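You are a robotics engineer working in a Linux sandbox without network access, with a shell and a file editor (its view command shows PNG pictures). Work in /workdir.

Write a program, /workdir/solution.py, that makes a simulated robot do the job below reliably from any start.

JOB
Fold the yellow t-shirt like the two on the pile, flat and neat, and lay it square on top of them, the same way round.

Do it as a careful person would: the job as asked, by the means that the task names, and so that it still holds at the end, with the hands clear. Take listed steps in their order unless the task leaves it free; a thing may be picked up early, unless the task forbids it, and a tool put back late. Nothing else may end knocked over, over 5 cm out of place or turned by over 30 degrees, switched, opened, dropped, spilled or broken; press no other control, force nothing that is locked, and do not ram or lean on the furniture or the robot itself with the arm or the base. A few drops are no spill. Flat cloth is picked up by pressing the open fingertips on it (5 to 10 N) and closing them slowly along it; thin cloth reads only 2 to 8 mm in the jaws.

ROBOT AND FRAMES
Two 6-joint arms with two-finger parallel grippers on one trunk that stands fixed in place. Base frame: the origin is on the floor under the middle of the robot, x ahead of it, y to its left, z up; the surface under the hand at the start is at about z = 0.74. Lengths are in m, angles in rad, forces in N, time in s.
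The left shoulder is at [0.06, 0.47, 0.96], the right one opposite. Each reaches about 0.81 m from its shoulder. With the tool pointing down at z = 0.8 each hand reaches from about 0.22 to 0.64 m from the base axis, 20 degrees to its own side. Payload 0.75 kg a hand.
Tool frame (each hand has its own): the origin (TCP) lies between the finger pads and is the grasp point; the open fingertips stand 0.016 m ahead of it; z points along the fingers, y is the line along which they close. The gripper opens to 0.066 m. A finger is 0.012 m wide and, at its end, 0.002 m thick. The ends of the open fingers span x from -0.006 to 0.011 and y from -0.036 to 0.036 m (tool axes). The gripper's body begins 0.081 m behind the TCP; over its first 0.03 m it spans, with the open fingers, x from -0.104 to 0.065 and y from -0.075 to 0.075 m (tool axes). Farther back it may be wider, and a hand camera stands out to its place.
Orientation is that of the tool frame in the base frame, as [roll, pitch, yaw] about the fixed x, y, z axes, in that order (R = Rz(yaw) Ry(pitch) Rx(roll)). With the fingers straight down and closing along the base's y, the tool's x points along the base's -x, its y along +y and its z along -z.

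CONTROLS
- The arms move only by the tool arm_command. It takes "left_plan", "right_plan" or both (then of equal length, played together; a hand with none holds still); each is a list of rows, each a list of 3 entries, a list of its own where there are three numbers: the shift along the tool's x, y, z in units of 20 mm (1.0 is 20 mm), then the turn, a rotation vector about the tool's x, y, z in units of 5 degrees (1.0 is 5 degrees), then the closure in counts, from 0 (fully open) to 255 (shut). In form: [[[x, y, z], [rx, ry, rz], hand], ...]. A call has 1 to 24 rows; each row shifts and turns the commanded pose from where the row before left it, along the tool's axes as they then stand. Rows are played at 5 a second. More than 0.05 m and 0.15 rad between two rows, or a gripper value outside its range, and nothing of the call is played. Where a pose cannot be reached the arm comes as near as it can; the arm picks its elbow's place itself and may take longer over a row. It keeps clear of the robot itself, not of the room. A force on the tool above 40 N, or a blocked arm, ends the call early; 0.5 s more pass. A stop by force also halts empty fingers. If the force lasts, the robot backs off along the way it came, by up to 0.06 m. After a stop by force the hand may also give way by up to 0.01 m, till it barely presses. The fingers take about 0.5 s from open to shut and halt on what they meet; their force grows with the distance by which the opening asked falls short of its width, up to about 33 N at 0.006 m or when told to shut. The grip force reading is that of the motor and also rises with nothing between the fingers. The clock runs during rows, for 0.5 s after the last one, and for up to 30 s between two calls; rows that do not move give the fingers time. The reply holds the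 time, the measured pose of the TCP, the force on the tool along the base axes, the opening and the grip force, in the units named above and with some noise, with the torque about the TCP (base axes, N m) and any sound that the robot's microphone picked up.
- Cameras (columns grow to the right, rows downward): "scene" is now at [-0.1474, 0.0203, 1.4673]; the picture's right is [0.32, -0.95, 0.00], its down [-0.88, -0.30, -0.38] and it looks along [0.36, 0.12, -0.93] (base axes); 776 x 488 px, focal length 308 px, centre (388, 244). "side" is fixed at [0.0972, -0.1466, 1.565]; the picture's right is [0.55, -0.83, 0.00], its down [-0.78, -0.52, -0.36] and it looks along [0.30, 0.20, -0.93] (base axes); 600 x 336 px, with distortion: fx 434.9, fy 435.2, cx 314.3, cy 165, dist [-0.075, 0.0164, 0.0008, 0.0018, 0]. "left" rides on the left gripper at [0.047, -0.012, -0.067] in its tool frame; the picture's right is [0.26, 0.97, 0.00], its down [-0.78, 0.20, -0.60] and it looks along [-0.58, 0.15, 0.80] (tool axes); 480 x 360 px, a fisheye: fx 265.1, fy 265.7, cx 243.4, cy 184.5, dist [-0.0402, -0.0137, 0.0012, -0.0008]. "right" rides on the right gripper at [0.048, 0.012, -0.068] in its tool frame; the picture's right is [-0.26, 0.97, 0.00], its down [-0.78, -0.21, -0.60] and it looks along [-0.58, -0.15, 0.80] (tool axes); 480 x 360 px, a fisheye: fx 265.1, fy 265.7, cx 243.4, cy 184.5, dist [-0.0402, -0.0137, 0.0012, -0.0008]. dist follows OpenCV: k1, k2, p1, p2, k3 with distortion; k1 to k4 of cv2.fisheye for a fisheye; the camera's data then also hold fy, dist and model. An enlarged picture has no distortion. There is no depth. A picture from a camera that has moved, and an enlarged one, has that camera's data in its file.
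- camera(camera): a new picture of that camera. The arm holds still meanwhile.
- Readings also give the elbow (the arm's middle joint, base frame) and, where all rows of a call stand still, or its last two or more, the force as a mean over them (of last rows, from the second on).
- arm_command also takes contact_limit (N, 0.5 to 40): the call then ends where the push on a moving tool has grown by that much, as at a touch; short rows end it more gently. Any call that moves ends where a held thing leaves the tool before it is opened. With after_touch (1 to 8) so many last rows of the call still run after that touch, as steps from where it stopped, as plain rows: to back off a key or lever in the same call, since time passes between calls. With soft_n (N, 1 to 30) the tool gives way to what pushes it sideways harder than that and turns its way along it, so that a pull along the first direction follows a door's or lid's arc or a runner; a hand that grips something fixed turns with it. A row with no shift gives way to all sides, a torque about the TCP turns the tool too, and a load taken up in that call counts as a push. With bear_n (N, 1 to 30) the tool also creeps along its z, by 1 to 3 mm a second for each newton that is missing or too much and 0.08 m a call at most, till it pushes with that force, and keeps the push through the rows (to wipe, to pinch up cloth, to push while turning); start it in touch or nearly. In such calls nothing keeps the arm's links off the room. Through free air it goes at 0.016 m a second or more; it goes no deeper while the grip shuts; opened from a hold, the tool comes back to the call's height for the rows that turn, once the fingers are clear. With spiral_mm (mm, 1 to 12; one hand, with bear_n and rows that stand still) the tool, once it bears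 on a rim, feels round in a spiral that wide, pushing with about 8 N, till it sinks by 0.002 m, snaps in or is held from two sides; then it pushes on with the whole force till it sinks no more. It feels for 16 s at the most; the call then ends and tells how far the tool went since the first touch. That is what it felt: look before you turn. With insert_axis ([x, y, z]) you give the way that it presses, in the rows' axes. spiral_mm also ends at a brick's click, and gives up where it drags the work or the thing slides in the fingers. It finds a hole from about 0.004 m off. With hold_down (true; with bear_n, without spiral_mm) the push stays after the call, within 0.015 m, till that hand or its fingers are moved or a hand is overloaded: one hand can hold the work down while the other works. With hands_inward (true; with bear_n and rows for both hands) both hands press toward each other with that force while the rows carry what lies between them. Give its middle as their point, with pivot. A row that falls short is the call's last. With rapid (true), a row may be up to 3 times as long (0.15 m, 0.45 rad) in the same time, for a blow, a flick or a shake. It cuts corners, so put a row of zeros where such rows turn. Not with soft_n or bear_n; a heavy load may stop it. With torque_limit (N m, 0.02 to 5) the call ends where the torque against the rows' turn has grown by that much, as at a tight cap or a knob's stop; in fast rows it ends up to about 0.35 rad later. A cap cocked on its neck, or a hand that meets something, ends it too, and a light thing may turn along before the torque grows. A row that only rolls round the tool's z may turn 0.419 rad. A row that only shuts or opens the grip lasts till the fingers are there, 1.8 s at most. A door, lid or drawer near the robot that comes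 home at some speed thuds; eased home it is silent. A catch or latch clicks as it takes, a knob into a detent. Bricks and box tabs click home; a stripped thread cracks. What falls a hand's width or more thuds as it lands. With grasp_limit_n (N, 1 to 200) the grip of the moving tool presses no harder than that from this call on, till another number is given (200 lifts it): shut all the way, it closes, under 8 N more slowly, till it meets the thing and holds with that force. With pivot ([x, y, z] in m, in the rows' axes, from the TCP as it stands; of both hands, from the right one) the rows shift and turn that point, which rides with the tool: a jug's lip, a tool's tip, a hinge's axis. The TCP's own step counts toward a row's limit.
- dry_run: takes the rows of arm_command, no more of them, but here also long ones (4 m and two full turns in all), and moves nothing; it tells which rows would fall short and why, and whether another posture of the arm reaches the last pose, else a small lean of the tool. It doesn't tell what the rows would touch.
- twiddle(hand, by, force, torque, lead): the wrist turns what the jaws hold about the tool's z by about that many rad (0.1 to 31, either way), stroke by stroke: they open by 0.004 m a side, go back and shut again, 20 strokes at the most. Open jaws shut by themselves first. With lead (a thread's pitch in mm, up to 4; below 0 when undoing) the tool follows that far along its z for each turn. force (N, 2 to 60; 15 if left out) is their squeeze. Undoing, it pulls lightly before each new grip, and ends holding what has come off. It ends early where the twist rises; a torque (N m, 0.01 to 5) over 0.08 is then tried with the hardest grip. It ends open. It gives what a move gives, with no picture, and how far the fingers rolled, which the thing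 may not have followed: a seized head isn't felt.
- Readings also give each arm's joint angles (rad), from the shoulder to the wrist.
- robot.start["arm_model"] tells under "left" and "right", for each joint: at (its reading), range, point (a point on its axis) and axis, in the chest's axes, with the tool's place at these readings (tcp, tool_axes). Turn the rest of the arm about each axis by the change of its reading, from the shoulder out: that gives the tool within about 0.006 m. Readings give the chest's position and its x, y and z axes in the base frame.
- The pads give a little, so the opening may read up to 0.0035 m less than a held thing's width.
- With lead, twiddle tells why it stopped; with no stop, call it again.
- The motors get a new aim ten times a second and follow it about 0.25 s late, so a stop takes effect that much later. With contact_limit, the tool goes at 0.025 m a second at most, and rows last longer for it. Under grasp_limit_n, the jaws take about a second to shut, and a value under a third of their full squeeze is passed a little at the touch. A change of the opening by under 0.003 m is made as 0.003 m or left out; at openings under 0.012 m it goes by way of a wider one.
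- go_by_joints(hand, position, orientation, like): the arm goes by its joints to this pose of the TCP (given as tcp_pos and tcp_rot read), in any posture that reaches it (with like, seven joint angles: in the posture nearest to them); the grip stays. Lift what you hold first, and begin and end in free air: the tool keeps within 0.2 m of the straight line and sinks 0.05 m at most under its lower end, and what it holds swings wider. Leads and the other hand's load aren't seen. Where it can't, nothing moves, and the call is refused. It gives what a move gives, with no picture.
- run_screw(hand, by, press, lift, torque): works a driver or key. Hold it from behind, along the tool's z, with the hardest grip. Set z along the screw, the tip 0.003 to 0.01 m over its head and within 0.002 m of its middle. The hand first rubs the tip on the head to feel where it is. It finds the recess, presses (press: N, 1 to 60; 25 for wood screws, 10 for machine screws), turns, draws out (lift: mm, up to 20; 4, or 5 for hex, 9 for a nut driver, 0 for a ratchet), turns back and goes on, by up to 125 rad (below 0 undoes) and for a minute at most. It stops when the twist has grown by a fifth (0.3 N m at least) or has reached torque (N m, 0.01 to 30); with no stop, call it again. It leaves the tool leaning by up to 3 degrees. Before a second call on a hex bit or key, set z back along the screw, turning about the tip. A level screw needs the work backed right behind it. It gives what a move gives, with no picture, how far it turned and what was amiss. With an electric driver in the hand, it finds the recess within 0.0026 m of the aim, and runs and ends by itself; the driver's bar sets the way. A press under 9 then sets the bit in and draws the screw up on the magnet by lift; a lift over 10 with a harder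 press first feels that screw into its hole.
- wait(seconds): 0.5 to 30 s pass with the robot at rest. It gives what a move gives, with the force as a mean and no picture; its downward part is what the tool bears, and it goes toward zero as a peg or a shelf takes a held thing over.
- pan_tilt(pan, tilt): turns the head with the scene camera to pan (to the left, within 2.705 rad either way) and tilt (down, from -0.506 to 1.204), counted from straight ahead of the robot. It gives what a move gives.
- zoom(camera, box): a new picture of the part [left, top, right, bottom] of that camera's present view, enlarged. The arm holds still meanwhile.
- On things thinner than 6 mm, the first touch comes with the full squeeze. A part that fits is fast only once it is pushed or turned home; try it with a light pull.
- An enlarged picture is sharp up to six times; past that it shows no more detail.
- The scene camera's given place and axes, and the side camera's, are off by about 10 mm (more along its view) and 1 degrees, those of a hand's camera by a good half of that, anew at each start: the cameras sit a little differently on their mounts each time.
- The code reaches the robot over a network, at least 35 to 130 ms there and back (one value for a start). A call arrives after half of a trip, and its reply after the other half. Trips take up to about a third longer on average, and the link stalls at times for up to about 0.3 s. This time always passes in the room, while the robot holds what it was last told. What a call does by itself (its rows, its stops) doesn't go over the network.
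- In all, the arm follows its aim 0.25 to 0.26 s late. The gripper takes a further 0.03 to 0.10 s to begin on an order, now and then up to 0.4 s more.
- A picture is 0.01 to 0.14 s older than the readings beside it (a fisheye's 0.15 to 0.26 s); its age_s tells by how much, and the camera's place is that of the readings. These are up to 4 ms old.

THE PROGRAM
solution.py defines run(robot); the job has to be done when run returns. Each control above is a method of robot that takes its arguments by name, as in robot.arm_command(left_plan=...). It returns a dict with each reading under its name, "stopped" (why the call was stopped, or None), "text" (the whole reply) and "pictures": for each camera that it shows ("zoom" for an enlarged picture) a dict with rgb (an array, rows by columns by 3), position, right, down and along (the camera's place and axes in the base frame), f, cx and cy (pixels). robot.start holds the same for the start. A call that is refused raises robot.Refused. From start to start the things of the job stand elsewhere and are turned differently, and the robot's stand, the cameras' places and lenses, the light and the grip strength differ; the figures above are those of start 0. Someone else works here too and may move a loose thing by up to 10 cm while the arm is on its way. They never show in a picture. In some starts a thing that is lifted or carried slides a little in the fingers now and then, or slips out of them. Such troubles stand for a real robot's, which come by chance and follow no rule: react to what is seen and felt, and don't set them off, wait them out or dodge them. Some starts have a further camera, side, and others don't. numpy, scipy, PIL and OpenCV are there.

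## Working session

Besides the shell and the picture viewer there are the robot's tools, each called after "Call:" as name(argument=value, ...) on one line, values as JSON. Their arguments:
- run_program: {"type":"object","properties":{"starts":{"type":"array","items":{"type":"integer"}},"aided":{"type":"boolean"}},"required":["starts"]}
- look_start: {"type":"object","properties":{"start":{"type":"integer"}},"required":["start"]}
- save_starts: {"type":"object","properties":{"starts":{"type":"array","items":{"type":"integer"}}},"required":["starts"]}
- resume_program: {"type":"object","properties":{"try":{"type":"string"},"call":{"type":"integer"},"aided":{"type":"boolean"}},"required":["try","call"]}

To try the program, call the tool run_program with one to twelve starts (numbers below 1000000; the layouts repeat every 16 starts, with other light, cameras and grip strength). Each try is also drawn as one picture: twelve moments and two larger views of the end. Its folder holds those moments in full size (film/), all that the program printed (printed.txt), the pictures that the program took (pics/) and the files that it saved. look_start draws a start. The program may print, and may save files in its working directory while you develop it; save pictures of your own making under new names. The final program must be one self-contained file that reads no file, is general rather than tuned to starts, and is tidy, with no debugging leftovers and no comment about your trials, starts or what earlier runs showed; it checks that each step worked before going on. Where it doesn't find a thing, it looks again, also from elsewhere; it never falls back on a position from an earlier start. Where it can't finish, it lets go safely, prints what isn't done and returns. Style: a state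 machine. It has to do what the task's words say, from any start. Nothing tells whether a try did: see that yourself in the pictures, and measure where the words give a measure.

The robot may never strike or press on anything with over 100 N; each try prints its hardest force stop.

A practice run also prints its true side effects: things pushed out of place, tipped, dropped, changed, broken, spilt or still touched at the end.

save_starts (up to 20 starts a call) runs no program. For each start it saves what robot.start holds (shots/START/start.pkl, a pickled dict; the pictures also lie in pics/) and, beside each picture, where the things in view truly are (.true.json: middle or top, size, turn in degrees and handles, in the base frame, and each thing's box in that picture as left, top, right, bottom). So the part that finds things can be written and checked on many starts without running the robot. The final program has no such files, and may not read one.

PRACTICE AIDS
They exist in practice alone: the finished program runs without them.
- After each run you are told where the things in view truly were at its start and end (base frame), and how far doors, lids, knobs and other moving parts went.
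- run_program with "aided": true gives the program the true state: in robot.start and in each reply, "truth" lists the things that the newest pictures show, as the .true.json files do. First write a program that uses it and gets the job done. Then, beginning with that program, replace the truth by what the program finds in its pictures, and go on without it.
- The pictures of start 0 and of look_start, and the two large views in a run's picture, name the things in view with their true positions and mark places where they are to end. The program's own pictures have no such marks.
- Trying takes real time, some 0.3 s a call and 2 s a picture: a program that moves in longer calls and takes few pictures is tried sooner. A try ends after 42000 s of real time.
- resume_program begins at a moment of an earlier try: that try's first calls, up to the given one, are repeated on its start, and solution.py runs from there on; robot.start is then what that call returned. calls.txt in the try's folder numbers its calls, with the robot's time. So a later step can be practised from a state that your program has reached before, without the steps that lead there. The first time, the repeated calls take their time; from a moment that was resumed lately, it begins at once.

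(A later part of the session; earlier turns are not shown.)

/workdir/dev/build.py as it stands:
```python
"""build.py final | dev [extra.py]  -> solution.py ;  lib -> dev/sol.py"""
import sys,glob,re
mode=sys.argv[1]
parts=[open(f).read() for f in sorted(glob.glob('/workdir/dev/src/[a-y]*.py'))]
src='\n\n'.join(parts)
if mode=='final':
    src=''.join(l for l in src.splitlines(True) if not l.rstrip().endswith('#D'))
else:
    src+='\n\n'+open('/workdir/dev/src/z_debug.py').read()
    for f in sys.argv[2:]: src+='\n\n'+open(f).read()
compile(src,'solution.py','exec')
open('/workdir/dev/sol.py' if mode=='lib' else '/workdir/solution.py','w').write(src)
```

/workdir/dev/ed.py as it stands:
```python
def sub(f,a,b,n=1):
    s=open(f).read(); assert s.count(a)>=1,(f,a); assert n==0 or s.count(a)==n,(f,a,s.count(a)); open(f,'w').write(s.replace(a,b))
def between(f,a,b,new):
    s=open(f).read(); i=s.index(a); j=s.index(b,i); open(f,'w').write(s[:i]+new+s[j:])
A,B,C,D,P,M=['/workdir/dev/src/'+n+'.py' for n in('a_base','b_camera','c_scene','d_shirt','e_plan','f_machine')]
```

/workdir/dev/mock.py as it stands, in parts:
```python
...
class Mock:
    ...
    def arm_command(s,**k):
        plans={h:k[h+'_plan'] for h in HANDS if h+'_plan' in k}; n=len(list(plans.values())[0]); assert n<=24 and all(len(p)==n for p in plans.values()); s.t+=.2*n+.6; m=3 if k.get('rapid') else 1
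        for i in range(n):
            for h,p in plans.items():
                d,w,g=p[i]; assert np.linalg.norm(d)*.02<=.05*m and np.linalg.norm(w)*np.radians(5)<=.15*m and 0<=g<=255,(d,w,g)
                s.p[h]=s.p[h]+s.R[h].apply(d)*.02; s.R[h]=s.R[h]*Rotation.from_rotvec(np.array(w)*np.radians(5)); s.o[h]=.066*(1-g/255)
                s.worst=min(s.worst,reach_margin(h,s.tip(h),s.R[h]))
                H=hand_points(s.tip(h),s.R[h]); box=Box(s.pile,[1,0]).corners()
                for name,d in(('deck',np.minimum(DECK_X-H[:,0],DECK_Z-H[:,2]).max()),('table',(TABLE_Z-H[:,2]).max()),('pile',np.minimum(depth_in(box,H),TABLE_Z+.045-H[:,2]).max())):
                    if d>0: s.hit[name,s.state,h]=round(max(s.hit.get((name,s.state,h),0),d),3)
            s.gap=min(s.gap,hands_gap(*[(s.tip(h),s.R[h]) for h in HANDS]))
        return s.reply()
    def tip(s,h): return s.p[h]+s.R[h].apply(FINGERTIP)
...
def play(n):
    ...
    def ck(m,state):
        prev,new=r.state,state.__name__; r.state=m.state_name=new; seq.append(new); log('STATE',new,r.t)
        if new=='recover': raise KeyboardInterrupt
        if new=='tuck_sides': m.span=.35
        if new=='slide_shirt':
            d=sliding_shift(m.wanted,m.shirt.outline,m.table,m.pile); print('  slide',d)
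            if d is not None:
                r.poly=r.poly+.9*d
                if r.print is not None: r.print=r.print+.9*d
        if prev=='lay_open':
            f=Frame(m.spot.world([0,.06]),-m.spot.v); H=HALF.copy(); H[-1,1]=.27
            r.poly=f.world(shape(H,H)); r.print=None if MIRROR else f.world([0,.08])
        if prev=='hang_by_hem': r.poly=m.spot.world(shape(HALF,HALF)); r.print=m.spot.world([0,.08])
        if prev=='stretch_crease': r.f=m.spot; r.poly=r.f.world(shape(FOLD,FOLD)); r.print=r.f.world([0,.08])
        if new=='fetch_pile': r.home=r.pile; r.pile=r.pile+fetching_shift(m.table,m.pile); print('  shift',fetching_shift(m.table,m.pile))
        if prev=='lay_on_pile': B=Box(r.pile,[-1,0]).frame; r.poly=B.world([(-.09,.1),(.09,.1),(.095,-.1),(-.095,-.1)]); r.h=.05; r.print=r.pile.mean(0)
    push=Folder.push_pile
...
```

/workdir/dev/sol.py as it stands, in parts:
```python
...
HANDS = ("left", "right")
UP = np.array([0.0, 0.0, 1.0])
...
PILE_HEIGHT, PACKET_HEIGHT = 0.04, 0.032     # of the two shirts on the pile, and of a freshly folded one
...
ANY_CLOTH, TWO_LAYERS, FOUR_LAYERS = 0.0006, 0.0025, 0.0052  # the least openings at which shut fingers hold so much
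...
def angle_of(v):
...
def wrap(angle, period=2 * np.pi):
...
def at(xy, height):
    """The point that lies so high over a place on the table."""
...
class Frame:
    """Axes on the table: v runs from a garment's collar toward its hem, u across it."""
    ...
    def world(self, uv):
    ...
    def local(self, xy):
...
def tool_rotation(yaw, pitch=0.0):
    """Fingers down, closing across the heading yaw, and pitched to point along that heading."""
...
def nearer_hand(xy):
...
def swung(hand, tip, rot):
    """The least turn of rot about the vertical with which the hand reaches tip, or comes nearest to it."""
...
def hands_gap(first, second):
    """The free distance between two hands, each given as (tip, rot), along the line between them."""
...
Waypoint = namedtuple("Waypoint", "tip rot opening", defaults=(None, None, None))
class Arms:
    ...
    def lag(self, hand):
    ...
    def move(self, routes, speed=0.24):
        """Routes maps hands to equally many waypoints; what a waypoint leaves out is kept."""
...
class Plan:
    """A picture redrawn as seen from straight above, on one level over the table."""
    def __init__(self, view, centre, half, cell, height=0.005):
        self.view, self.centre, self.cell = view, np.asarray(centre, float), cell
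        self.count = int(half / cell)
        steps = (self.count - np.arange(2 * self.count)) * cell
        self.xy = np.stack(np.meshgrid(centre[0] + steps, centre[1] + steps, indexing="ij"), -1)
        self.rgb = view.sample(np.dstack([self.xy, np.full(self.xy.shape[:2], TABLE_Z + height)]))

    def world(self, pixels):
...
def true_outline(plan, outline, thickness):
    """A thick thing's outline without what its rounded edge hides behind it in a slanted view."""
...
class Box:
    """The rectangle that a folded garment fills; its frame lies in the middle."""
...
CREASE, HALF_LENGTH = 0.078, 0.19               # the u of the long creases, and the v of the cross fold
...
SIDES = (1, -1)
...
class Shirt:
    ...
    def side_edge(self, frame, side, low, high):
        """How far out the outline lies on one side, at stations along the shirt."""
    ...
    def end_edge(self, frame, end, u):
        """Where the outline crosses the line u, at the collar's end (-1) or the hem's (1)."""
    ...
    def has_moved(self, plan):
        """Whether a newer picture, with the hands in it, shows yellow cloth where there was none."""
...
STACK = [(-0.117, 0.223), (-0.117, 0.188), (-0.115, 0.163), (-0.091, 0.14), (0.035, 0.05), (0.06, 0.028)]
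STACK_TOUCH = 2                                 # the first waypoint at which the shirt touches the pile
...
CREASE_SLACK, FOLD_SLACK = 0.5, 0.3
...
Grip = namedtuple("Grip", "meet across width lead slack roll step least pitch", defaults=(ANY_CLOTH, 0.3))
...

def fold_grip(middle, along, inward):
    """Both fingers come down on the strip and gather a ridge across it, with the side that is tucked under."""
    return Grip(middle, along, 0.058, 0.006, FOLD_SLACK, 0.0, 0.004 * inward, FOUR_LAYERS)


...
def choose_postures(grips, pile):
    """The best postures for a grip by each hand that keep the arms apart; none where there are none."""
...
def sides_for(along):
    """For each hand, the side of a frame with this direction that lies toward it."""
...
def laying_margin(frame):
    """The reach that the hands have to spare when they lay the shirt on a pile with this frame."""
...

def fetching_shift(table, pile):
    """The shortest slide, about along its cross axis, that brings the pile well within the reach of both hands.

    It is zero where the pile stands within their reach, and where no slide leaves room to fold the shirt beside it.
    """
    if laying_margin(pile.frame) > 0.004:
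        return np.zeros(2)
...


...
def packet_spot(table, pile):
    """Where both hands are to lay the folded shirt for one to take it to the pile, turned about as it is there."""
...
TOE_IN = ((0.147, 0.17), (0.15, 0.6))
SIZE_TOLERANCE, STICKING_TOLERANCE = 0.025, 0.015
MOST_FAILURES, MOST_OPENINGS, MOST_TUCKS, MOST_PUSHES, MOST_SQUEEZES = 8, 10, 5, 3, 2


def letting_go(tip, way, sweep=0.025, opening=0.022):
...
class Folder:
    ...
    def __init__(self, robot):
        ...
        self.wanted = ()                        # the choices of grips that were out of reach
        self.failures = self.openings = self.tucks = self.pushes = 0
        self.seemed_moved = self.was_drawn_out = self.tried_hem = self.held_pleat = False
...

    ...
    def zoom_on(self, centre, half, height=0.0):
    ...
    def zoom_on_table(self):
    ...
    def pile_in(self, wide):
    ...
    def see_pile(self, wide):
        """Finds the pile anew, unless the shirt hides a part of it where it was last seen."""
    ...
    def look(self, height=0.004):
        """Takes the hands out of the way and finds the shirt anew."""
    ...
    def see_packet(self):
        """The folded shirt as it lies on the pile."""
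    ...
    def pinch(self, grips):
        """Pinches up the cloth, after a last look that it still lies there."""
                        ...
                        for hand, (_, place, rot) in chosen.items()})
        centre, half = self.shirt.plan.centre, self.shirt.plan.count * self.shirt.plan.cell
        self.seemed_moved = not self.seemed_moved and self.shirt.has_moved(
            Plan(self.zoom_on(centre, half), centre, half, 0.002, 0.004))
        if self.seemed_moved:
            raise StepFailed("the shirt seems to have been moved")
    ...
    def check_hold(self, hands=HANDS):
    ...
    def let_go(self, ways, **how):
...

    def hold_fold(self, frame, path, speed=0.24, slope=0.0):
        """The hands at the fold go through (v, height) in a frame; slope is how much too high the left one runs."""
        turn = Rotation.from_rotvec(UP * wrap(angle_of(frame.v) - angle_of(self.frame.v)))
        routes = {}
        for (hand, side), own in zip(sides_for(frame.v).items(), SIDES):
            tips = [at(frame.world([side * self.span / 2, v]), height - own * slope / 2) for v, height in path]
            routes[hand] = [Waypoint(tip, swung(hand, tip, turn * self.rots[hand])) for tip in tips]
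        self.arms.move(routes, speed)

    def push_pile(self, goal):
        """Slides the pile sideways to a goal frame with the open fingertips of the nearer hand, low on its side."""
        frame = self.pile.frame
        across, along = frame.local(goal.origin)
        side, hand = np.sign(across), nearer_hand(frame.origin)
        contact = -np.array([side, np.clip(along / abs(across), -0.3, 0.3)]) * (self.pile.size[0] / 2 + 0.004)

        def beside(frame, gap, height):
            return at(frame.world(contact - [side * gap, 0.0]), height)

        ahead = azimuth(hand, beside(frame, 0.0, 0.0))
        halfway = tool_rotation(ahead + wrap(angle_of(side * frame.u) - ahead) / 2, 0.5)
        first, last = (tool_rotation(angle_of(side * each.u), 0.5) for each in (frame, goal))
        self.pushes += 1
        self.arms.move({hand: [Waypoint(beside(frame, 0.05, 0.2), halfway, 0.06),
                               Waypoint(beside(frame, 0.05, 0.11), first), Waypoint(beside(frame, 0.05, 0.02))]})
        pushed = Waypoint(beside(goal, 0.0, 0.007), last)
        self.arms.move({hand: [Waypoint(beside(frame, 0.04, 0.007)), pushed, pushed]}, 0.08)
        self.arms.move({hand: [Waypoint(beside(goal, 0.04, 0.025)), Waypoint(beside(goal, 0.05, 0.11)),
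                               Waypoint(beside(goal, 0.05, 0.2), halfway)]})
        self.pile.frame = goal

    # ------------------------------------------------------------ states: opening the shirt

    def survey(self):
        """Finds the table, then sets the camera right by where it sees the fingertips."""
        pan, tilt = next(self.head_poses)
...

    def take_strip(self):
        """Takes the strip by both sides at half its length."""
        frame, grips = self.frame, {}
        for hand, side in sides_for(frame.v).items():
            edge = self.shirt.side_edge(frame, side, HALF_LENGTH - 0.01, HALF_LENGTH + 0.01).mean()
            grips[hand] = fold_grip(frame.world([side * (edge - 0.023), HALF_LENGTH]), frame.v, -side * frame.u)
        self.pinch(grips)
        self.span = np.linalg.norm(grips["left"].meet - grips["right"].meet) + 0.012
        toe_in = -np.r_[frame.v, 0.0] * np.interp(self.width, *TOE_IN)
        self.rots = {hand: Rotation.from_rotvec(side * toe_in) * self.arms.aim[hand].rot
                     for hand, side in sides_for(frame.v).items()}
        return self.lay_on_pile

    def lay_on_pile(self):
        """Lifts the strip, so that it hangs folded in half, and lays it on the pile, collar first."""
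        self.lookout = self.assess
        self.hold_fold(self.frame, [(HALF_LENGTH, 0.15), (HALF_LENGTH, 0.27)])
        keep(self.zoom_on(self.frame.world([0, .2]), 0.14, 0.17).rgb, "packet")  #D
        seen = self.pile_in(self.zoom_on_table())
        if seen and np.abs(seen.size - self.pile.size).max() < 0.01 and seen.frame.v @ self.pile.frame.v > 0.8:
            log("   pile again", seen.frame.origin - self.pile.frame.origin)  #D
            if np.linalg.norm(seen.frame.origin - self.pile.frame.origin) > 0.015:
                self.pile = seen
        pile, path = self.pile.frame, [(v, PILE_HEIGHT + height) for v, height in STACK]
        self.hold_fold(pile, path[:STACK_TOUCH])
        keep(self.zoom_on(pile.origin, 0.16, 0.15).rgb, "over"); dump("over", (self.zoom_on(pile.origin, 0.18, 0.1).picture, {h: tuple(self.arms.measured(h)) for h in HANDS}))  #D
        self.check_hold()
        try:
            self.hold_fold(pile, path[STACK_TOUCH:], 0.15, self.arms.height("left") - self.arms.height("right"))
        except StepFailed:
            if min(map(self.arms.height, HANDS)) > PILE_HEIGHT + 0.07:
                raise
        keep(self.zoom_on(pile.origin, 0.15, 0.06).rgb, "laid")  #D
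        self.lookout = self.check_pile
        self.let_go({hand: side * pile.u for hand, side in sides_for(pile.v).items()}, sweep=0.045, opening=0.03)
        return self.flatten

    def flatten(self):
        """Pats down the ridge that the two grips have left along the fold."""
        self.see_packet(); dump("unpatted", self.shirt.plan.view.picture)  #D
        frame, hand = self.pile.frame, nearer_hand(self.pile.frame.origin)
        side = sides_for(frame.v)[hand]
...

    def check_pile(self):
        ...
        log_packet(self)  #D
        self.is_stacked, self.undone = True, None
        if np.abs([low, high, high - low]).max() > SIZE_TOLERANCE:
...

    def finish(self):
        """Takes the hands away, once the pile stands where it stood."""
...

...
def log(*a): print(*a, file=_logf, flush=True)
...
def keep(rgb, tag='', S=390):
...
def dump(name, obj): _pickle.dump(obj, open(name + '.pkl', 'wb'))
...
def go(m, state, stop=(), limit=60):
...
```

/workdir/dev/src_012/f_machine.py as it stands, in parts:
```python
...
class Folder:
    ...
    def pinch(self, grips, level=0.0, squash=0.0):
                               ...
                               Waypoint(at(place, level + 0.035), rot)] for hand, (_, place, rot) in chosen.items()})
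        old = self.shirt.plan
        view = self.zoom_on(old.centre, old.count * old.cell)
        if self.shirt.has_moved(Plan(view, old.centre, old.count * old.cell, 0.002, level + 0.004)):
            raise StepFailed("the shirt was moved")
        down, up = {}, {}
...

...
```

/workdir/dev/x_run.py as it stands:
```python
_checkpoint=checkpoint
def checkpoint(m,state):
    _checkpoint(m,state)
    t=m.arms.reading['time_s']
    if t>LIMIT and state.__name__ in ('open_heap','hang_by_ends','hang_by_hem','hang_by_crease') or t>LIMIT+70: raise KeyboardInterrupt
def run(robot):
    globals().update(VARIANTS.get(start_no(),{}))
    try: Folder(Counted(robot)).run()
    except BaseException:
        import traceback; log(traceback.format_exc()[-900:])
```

```bash
cd /workdir/dev; cat > e7.py <<'E'
from ed import *
sub(P,"def fold_grip(middle, along, inward):","def fold_grip(middle, along, inward, slack):")
sub(P,'''    return Grip(middle, along, 0.058, 0.006, FOLD_SLACK, 0.0, 0.004 * inward, FOUR_LAYERS)
''','''    return Grip(middle, along, 0.058, 0.006, slack, 0.0, 0.004 * inward, FOUR_LAYERS)


def packet_grip(fold, out):
    """One finger comes down on the folded shirt and the other beside its fold."""
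    return Grip(fold - 0.02 * out, out, 0.056, 0.004, 0.1, 0.0, -0.004 * out, FOUR_LAYERS, 0.5)
''')
sub(P,'''def fetching_shift(table, pile):''','''def both_reach(pile):
    return laying_margin(pile.frame) > -0.03


def fetching_shift(table, pile):''')
between(M,"    def hold_fold(","    def push_pile(",'''    def hold_fold(self, frame, path, speed=0.24, slope=0.0):
        """The hands at the fold go through (v, height) in a frame; slope is how much too high the first one runs."""
        turn = Rotation.from_rotvec(UP * wrap(angle_of(frame.v) - angle_of(self.frame.v)))
        routes = {}
        for (hand, rot), own in zip(self.rots.items(), SIDES):
            u = sides_for(frame.v)[hand] * self.span / 2
            tips = [at(frame.world([u, v]), height - own * slope / 2) for v, height in path]
            routes[hand] = [Waypoint(tip, swung(hand, tip, turn * rot)) for tip in tips]
        self.arms.move(routes, speed)

    def lift_fold(self):
        self.lookout = self.assess
        self.hold_fold(self.frame, [(HALF_LENGTH, 0.15), (HALF_LENGTH, 0.27)])
        keep(self.zoom_on(self.frame.world([0, .2]), 0.14, 0.17).rgb, "packet")  #D

    def lay_fold(self, frame, level, lookout):
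        """Lays what hangs by its fold down on a level over the table, collar first, and lets go."""
        path = [(v, level + height) for v, height in STACK]
        self.hold_fold(frame, path[:STACK_TOUCH])
        keep(self.zoom_on(frame.origin, 0.16, 0.15).rgb, "over")  #D
        self.check_hold(self.rots)
        heights = [self.arms.height(hand) for hand in self.rots]
        try:
            self.hold_fold(frame, path[STACK_TOUCH:], 0.15, heights[0] - heights[-1])
        except StepFailed:
            if min(map(self.arms.height, self.rots)) > level + 0.07:
                raise
        keep(self.zoom_on(frame.origin, 0.15, 0.06).rgb, "laid")  #D
        self.lookout = lookout
        if len(self.rots) == 1:
            self.let_go(dict.fromkeys(self.rots, frame.v), sweep=0.03, opening=0.04)
        else:
            self.let_go({hand: side * frame.u for hand, side in sides_for(frame.v).items()}, sweep=0.045, opening=0.03)

''')
between(M,"    def take_strip(","    def flatten(",'''    def take_strip(self):
        """Takes the strip by both sides at half its length."""
        frame, grips = self.frame, {}
        for slack in (FOLD_SLACK, 2 * FOLD_SLACK):
            for hand, side in sides_for(frame.v).items():
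                u = side * (self.shirt.side_edge(frame, side, HALF_LENGTH - 0.01, HALF_LENGTH + 0.01).mean() - 0.023)
                grips[hand] = fold_grip(frame.world([u, HALF_LENGTH]), frame.v, -side * frame.u, slack)
            if choose_postures(grips, self.pile):
                break
        self.pinch(grips)
        self.span = np.linalg.norm(grips["left"].meet - grips["right"].meet) + 0.012
        toe_in = -np.r_[frame.v, 0.0] * np.interp(self.width, *TOE_IN)
        self.rots = {hand: Rotation.from_rotvec(side * toe_in) * self.arms.aim[hand].rot
                     for hand, side in sides_for(frame.v).items()}
        return self.lay_on_pile if both_reach(self.pile) else self.lay_on_table

    def lay_on_table(self):
        """Folds the strip in half on the table, where only one hand reaches the pile."""
        self.spot = packet_spot(self.table, self.pile)
        self.lift_fold()
        self.lay_fold(self.spot, 0.0, self.take_packet)
        return self.take_packet

    def take_packet(self):
        """Takes the folded shirt by the middle of its fold, with the hand that reaches the pile."""
        self.see_pile(self.look(PACKET_HEIGHT / 2))
        packet = Box(true_outline(self.shirt.plan, self.shirt.outline, PACKET_HEIGHT), self.spot.v)
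        log("   packet", packet.size, packet.frame.origin, packet.frame.v, "spot", self.spot.origin, self.spot.v)  #D
        if np.abs(packet.size - self.pile.size).max() > 0.06 or not self.shirt.shows_print:
            return self.assess
        frame, hand = packet.frame, nearer_hand(self.pile.frame.origin)
        fold = frame.world([0.0, self.shirt.end_edge(frame, 1, 0.0)])
        self.pinch({hand: packet_grip(fold, frame.v)})
        self.frame, self.span = Frame(fold - (HALF_LENGTH + 0.04) * frame.v, frame.v), 0.0
        self.rots = {hand: self.arms.aim[hand].rot}
        return self.lay_on_pile

    def lay_on_pile(self):
        """Lifts the shirt, so that it hangs folded in half, and lays it on the pile where that is seen now."""
        self.lift_fold()
        seen = self.pile_in(self.zoom_on_table())
        if seen and np.abs(seen.size - self.pile.size).max() < 0.01 and seen.frame.v @ self.pile.frame.v > 0.8:
            log("   pile again", seen.frame.origin - self.pile.frame.origin)  #D
            if np.linalg.norm(seen.frame.origin - self.pile.frame.origin) > 0.015:
                self.pile = seen
        self.lay_fold(self.pile.frame, PILE_HEIGHT, self.check_pile)
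        return self.flatten

''')
sub(M,"Pats down the ridge that the two grips have left along the fold.","Pats down the ridge that the fingers have left along the fold.")
sub(M,'''        self.see_packet(); dump("unpatted", self.shirt.plan.view.picture)  #D
''','')
between(M,"        self.is_stacked, self.undone = True, None","    def finish(",'''        off_middle = abs(packet.frame.local(self.shirt.print_centre)[0])
        self.is_stacked, self.undone = True, None
        if np.abs([low, high, high - low]).max() > SIZE_TOLERANCE:
            self.undone = "the folded shirt does not lie square on the pile"
        if sticking_out > STICKING_TOLERANCE or not self.shirt.shows_print or off_middle > SIZE_TOLERANCE:
            self.undone = "the shirt on the pile is not folded neatly"
        is_wide = max(high[0] - low[0], high[0], -low[0]) > WORTH_SQUEEZING
        is_wide = is_wide or self.squeezes < globals().get("FORCE_SQUEEZES", 0)  #D
        return self.square_up if is_wide and both_reach(pile) and self.squeezes < MOST_SQUEEZES else self.finish

    def square_up(self):
        """Squeezes a shirt that spreads beyond the pile from both sides, with the open fingertips just over that."""
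        frame, half, sides = self.pile.frame, self.pile.size[0] / 2, sides_for(self.pile.frame.v)
        sags = dict.fromkeys(HANDS, 0.0)

        def beside(path, speed):
            self.arms.move({hand: [Waypoint(at(frame.world([side * (half + gap), -0.04]), PILE_HEIGHT + height + sags[hand]),
                                            tool_rotation(angle_of(-side * frame.u), 0.55), 0.055)
                                   for gap, height in path] for hand, side in sides.items()}, speed)

        self.squeezes += 1
        beside([(0.05, 0.13), (0.05, 0.03), (0.05, 0.015), (0.05, 0.015)], 0.24)
        sags = {hand: -self.arms.lag(hand)[2] for hand in HANDS}
        beside([(0.04, SQ_H), (SQ_GAP, SQ_H), (SQ_GAP, SQ_H)], 0.08)
        keep(self.zoom_on(frame.origin, .15, .05).rgb, 'squeeze')  #D
        beside([(0.03, 0.02), (0.05, 0.13)], 0.12)
        return self.check_pile

''')
sub(M,"self.failures = self.openings = self.tucks = self.pushes = 0","self.failures = self.openings = self.tucks = self.pushes = self.squeezes = 0")
sub(M,"SIZE_TOLERANCE, STICKING_TOLERANCE = 0.025, 0.015\n","SIZE_TOLERANCE, STICKING_TOLERANCE = 0.025, 0.015\nWORTH_SQUEEZING = 0.021                         # so much wider than the pile, or beyond its side\nSQ_H, SQ_GAP = 0.008, -0.015\n")
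sub('/workdir/dev/mock.py',"        if prev=='lay_on_pile':","        if prev=='lay_on_table': r.poly=m.spot.world([(-.09,.1),(.09,.1),(.095,-.1),(-.095,-.1)]); r.h=.016; r.print=m.spot.origin\n        if prev=='lay_on_pile':")
E
PYTHONPATH=. python3 e7.py; python3 build.py lib x_par.py; rm -f ../tmp/log.txt; python3 mock.py 10 FORCE_SQUEEZES=1 7 13 1; sed -n '/=== 10/,/=== 7/p' ../tmp/log.txt | grep -v "^  \. " | cut -c1-260
```

```text
open_heap failed: the shirt lies out of reach
  slide [-0.05  0.  ]
take_packet failed: the shirt seems to have been moved
10 t=131 reach 0.0000 gap -0.010 assess choose open_h spread lay_op assess hang_b stretc tuck_s check_ take_s lay_on take_p recove {('pile', 'open_heap', 'right'): np.float64(0.004)} [0.66 0.07] [-0.82 -0.57]
  shift [-0.039  0.227]
The shirt lies folded on the pile.
7 t=179 reach 0.0001 gap -0.001 lay_op assess hang_b stretc tuck_s check_ fetch_ check_ take_s lay_on flatte check_ square check_ square check_ finish return finish {('pile', 'return_pile', 'right'): np.float64(0.012)} [0.65 0.06] [-1.  0.]
The shirt lies folded on the pile.
13 t=152 reach 0.0001 gap -0.001 lay_op assess hang_b stretc tuck_s check_ take_s lay_on flatte check_ square check_ square check_ finish {} [0.65 0.11] [-1.  0.]
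  shift [-0.031  0.111]
The shirt lies folded on the pile.
1 t=163 reach 0.0001 gap -0.001 lay_op assess hang_b stretc tuck_s check_ fetch_ check_ take_s lay_on flatte check_ square check_ finish return finish {('pile', 'return_pile', 'right'): np.float64(0.012)} [0.65 0.06] [-1.  0.]
=== 10
STATE survey 0
   pile ends [28.823 31.54  34.922 32.204] [0. 0. 4. 0.]
   camera 5 [ 0.002 -0.001 -0.002 -0.     0.001  0.001 -0.     0.001 -0.    -0.001] cost 0.2 worst 0.4 mm
STATE assess 8.6
   pile ends [28.397 30.308 33.629 31.719] [0. 0. 4. 0.]
   pile ends [25.749 29.829 33.163 29.084] [0. 0. 4. 0.]
   hem 0.45 area 0.029 print False frame [0.286 0.107] [ 0.639 -0.77 ]
STATE choose_opening 12.2
   upper 0.34
STATE open_heap 12.2
   FAILED the shirt lies out of reach 
STATE slide_shirt 12.2
   slide [-0.05  0.  ]
   depth right 0.0110
STATE assess 21.200000000000003
   pile ends [28.397 30.308 33.629 31.719] [0. 0. 4. 0.]
   pile ends [25.749 29.829 33.163 29.084] [0. 0. 4. 0.]
   hem 0.45 area 0.029 print False frame [0.239 0.106] [ 0.642 -0.766]
STATE choose_opening 24.200000000000003
   upper 0.34
STATE open_heap 24.200000000000003
   pinch left meet [ 0.525 -0.033] place [ 0.519 -0.035] cost 1.29 fingers [ 0.182 -0.618 -0.765] y [ 0.959  0.283 -0.   ] right meet [ 0.416 -0.193] place [ 0.42  -0.198] cost 0.13 fingers [ 0.228  0.189 -0.955] y [-0.638  0.77   0.   ]
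   roll left -0.0 T[0, 0, 0] right 0.0 T[0, 0, 0]
   depth left 0.0110
   depth right 0.0110
STATE spread 33.2
   spot [ 0.62 -0.03] [0.819 0.574]
   span 0.3899999999999995 0.39
STATE lay_open 41.199999999999996
STATE assess 48.199999999999996
   pile ends [28.397 30.308 33.629 31.719] [0. 0. 4. 0.]
   pile ends [25.749 29.829 33.163 29.084] [0. 0. 4. 0.]
   hem 0.96 area 0.082 print True frame [0.762 0.07 ] [-0.819 -0.573]
   collar 0.0074 at [-0.001  0.115] [-0.819 -0.573]
STATE hang_by_crease 52.199999999999996
   option -1 left 1.36 0.16 [0.66 0.07] [-0.819 -0.574]
   pinch left meet [0.587 0.044] place [0.584 0.039] cost 1.27 fingers [ 0.522 -0.214 -0.825] y [ 0.379  0.925 -0.   ] right meet [ 0.421 -0.073] place [ 0.425 -0.077] cost 0.09 fingers [ 0.254  0.295 -0.921] y [-0.758  0.652 -0.   ]
   roll left -0.0 T[0, 0, 0] right 0.0 T[0, 0, 0]
   depth left 0.0110
   depth right 0.0110
STATE stretch_crease 61.19999999999999
   span 0.36700000000000027 asked 0.36700000000000005
STATE tuck_sides 69.79999999999997
STATE check_strip 76.39999999999996
   pile ends [28.397 30.308 33.629 31.719] [0. 0. 4. 0.]
   pile ends [25.749 29.829 33.163 29.084] [0. 0. 4. 0.]
   strip [0.148 0.374] [0.654 0.069] [-0.819 -0.574] ends 0.008 0.381
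   edge [70. 70. 71. 71. 72. 72. 73. 73. 74. 74.]
   edge [71. 71. 71. 72. 72. 72. 73. 73. 74. 74.]
   strip collar 0.009948655830930873 [-0.  0.] print [-0.001  0.079]
   bumps 0.000 off middle 0.005
   taper 0.008
STATE take_strip 79.59999999999997
   pinch left meet [0.47 0.  ] place [ 0.465 -0.003] cost 0.35 fingers [ 0.37  -0.528 -0.765] y [0.819 0.574 0.   ] right meet [ 0.526 -0.08 ] place [ 0.52  -0.083] cost 1.73 fingers [-0.213  0.523 -0.825] y [-0.926 -0.376 -0.   ]
   roll left 0.0 T[0, 0, 0] right -0.0 T[0, 0, 0]
   depth left 0.0110
   depth right 0.0110
   RETRY ['left', 'right']
   roll left -3.3 T[0, 0, 0] right -3.3 T[0, 0, 0]
   depth left 0.0110
   depth right 0.0110
   RETRY ['left', 'right']
   roll left 3.4 T[0, 0, 0] right 2.4 T[0, 0, 0]
   depth left 0.0110
   depth right 0.0110
   RETRY ['left', 'right']
   roll left -6.1 T[0, 0, 0] right -6.1 T[0, 0, 0]
   depth left 0.0110
   depth right 0.0110
STATE lay_on_table 114.19999999999999
STATE take_packet 124.59999999999998
   pile ends [28.397 30.308 33.629 31.719] [0. 0. 4. 0.]
   pile ends [25.749 29.829 33.163 29.084] [0. 0. 4. 0.]
   packet [0.186 0.192] [ 0.487 -0.09 ] [-0.866  0.5  ] spot [ 0.49 -0.09] [-0.866  0.5  ]
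   pinch right meet [ 0.419 -0.05 ] place [ 0.416 -0.048] cost 0.06 fingers [ 0.24   0.415 -0.878] y [-0.866  0.5   -0.   ]
   FAILED the shirt seems to have been moved 
STATE recover 131.2
=== 7
```

```bash
cd /workdir/dev; cat > e7.py <<'E'
from ed import *
sub(B,"self.view, self.centre, self.cell = view, np.asarray(centre, float), cell","self.view, self.centre, self.half, self.cell, self.height = view, np.asarray(centre, float), half, cell, height")
sub(M,'''        centre, half = self.shirt.plan.centre, self.shirt.plan.count * self.shirt.plan.cell
        self.seemed_moved = not self.seemed_moved and self.shirt.has_moved(
            Plan(self.zoom_on(centre, half), centre, half, 0.002, 0.004))
''','''        old = self.shirt.plan
        self.seemed_moved = not self.seemed_moved and self.shirt.has_moved(
            Plan(self.zoom_on(old.centre, old.half), old.centre, old.half, 0.002, old.height))
''')
sub('/workdir/dev/mock.py',"            s.gap=min(s.gap,hands_gap(*[(s.tip(h),s.R[h]) for h in HANDS]))","            g=hands_gap(*[(s.tip(h),s.R[h]) for h in HANDS]); s.gap=min(s.gap,g)\n            if g<0: s.hit['gap',s.state]=round(max(s.hit.get(('gap',s.state),0),-g),3)")
E
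PYTHONPATH=. python3 e7.py; python3 build.py lib x_par.py; rm -f ../tmp/log.txt; python3 mock.py 10 FORCE_SQUEEZES=1 13; sed -n '/=== 10/,/=== 13/p' ../tmp/log.txt | sed -n '/STATE lay_on_table/,$p' | cut -c1-200
```

```text
open_heap failed: the shirt lies out of reach
  slide [-0.05  0.  ]
The shirt lies folded on the pile.
10 t=187 reach 0.0000 gap -0.010 assess choose open_h spread lay_op assess hang_b stretc tuck_s check_ take_s lay_on take_p lay_on flatte check_ finish {('pile', 'open_heap', 'right'): np.float64(0.004), ('gap', 'take_strip'): np.float64(0.01)} [0.66 0.07] [-0.82 -0.57]
The shirt lies folded on the pile.
13 t=152 reach 0.0001 gap -0.001 lay_op assess hang_b stretc tuck_s check_ take_s lay_on flatte check_ square check_ square check_ finish {('gap', 'take_strip'): np.float64(0.001)} [0.65 0.11] [-1.  0.]
STATE lay_on_table 114.19999999999999
  . t=116.0 real=9 n=6 l:[0.466 0.005 1.01 ] lag[0 0 0] F[0 0 0] o=3.0 r:[ 0.53  -0.085  1.01 ] lag[0 0 0] F[0 0 0] o=3.0
  . t=119.0 real=9 n=12 l:[ 0.619 -0.101  0.928] lag[0 0 0] F[0 0 0] o=3.0 r:[ 0.564 -0.196  0.928] lag[0 0 0] F[0 0 0] o=3.0
  . t=122.8 real=9 n=16 l:[ 0.466 -0.012  0.768] lag[0 0 0] F[0 0 0] o=3.0 r:[ 0.411 -0.108  0.768] lag[0 0 0] F[0 0 0] o=3.0
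  . t=124.6 real=9 n=6 l:[0.488 0.027 0.848] lag[0 0 0] F[0 0 0] o=30.0 r:[ 0.388 -0.147  0.848] lag[0 0 0] F[0 0 0] o=30.0
STATE take_packet 124.59999999999998
  . t=128.2 real=9 n=15 l:[0.24 0.5  1.01] lag[0 0 0] F[0 0 0] o=32.1 r:[ 0.24 -0.5   1.01] lag[0 0 0] F[0 0 0] o=32.1
   pile ends [28.397 30.308 33.629 31.719] [0. 0. 4. 0.]
   pile ends [25.749 29.829 33.163 29.084] [0. 0. 4. 0.]
   packet [0.186 0.192] [ 0.487 -0.09 ] [-0.866  0.5  ] spot [ 0.49 -0.09] [-0.866  0.5  ]
   pinch right meet [ 0.419 -0.05 ] place [ 0.416 -0.048] cost 0.06 fingers [ 0.24   0.415 -0.878] y [-0.866  0.5   -0.   ]
  . t=131.2 real=10 n=12 r:[ 0.416 -0.048  0.785] lag[0 0 0] F[0 0 0] o=56.2
  . t=132.4 real=10 n=3 r:[ 0.416 -0.048  0.747] lag[0 0 0] F[0 0 0] o=56.2
  . t=133.2 real=10 n=1 r:[ 0.416 -0.048  0.742] lag[0 0 0] F[0 0 0] o=56.2
  . t=134.0 real=10 n=1 r:[ 0.416 -0.048  0.738] lag[0 0 0] F[0 0 0] o=56.2
   roll right -0.0 T[0, 0, 0]
   depth right 0.0110
  . t=136.4 real=10 n=9 r:[ 0.419 -0.05   0.77 ] lag[0 0 0] F[0 0 0] o=3.0
   RETRY ['right']
  . t=138.8 real=10 n=9 r:[ 0.416 -0.048  0.756] lag[0 0 0] F[0 0 0] o=56.2
  . t=139.6 real=10 n=1 r:[ 0.416 -0.048  0.756] lag[0 0 0] F[0 0 0] o=56.2
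  . t=140.8 real=10 n=3 r:[ 0.419 -0.05   0.747] lag[0 0 0] F[0 0 0] o=56.2
  . t=141.6 real=10 n=1 r:[ 0.419 -0.05   0.742] lag[0 0 0] F[0 0 0] o=56.2
  . t=142.4 real=10 n=1 r:[ 0.419 -0.05   0.738] lag[0 0 0] F[0 0 0] o=56.2
   roll right -3.4 T[0, 0, 0]
   depth right 0.0110
  . t=144.8 real=10 n=9 r:[ 0.422 -0.052  0.77 ] lag[0 0 0] F[0 0 0] o=3.0
   RETRY ['right']
  . t=147.2 real=10 n=9 r:[ 0.419 -0.05   0.756] lag[0 0 0] F[0 0 0] o=56.2
  . t=148.0 real=10 n=1 r:[ 0.419 -0.05   0.756] lag[0 0 0] F[0 0 0] o=56.2
  . t=149.2 real=10 n=3 r:[ 0.422 -0.052  0.747] lag[0 0 0] F[0 0 0] o=56.2
  . t=150.0 real=10 n=1 r:[ 0.422 -0.052  0.742] lag[0 0 0] F[0 0 0] o=56.2
  . t=150.8 real=10 n=1 r:[ 0.422 -0.052  0.738] lag[0 0 0] F[0 0 0] o=56.2
   roll right 3.4 T[0, 0, 0]
   depth right 0.0110
  . t=153.2 real=10 n=9 r:[ 0.426 -0.054  0.77 ] lag[0 0 0] F[0 0 0] o=3.0
   RETRY ['right']
  . t=155.6 real=10 n=9 r:[ 0.422 -0.052  0.756] lag[0 0 0] F[0 0 0] o=56.2
  . t=156.6 real=10 n=2 r:[ 0.422 -0.052  0.756] lag[0 0 0] F[0 0 0] o=56.2
  . t=157.8 real=10 n=3 r:[ 0.426 -0.054  0.747] lag[0 0 0] F[0 0 0] o=56.2
  . t=158.6 real=10 n=1 r:[ 0.426 -0.054  0.742] lag[0 0 0] F[0 0 0] o=56.2
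  . t=159.4 real=10 n=1 r:[ 0.426 -0.054  0.738] lag[0 0 0] F[0 0 0] o=56.2
   roll right -6.3 T[0, 0, 0]
   depth right 0.0110
  . t=161.8 real=10 n=9 r:[ 0.429 -0.056  0.77 ] lag[0 0 0] F[0 0 0] o=3.0
STATE lay_on_pile 161.8000000000001
  . t=163.6 real=10 n=6 r:[ 0.436 -0.06   1.01 ] lag[0 0 0] F[0 0 0] o=3.0
   pile ends [28.397 30.308 33.629 31.719] [0. 0. 4. 0.]
   pile ends [25.749 29.829 33.163 29.084] [0. 0. 4. 0.]
   pile again [0. 0.]
  . t=166.0 real=11 n=9 r:[ 0.445 -0.406  0.968] lag[0 0 0] F[0 0 0] o=3.0
  . t=168.8 real=11 n=11 r:[ 0.308 -0.293  0.808] lag[0 0 0] F[0 0 0] o=3.0
  . t=170.6 real=11 n=6 r:[ 0.285 -0.274  0.888] lag[0 0 0] F[0 0 0] o=40.1
STATE flatten 170.60000000000014
  . t=171.6 real=11 n=2 l:[0.24 0.5  1.01] lag[0 0 0] F[0 0 0] o=32.1
  . t=172.8 real=11 n=3 r:[ 0.266 -0.336  0.9  ] lag[0 0 0] F[0 0 0] o=40.1
  . t=178.2 real=11 n=24 r:[ 0.343 -0.243  0.789] lag[0 0 0] F[0 0 0] o=40.1
  . t=183.6 real=11 n=24 r:[ 0.289 -0.309  0.83 ] lag[0 0 0] F[0 0 0] o=40.1
  . t=184.4 real=11 n=1 r:[ 0.289 -0.309  0.85 ] lag[0 0 0] F[0 0 0] o=40.1
STATE check_pile 184.40000000000015
  . t=186.4 real=11 n=7 l:[0.24 0.5  1.01] lag[0 0 0] F[0 0 0] o=32.1 r:[ 0.24 -0.5   1.01] lag[0 0 0] F[0 0 0] o=32.1
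   result size [0.023 0.018] low [-0.011 -0.003] high [0.012 0.014] turn -0.0 out 0.002
   packet edges L [93. 93. 92. 92. 92. 91. 91. 91.] R [94. 94. 93. 92. 91. 91. 90. 90.] ends [[-95, -95, -94], [103, 103, 104]] print [0. 4.]
STATE finish 186.40000000000015
  . t=187.4 real=11 n=2 l:[0.24 0.5  1.01] lag[0 0 0] F[0 0 0] o=32.1 r:[ 0.24 -0.5   1.01] lag[0 0 0] F[0 0 0] o=32.1
=== 13
```

```bash
cd /workdir/dev; cat > x_var.py <<'E'
LIMIT=260
PILES=1
VARIANTS={279:dict(FORCE_SQUEEZES=2),306:dict(FORCE_SQUEEZES=2),320:dict(FORCE_SQUEEZES=2),316:dict(FORCE_SQUEEZES=2,SQ_H=.012),317:dict(FORCE_SQUEEZES=2,SQ_H=.012),319:dict(FORCE_SQUEEZES=2,SQ_H=.012)}
E
python3 build.py dev x_par.py x_var.py x_run.py; rm -rf src_089; cp -r src src_089
```

```text
(no output)
```

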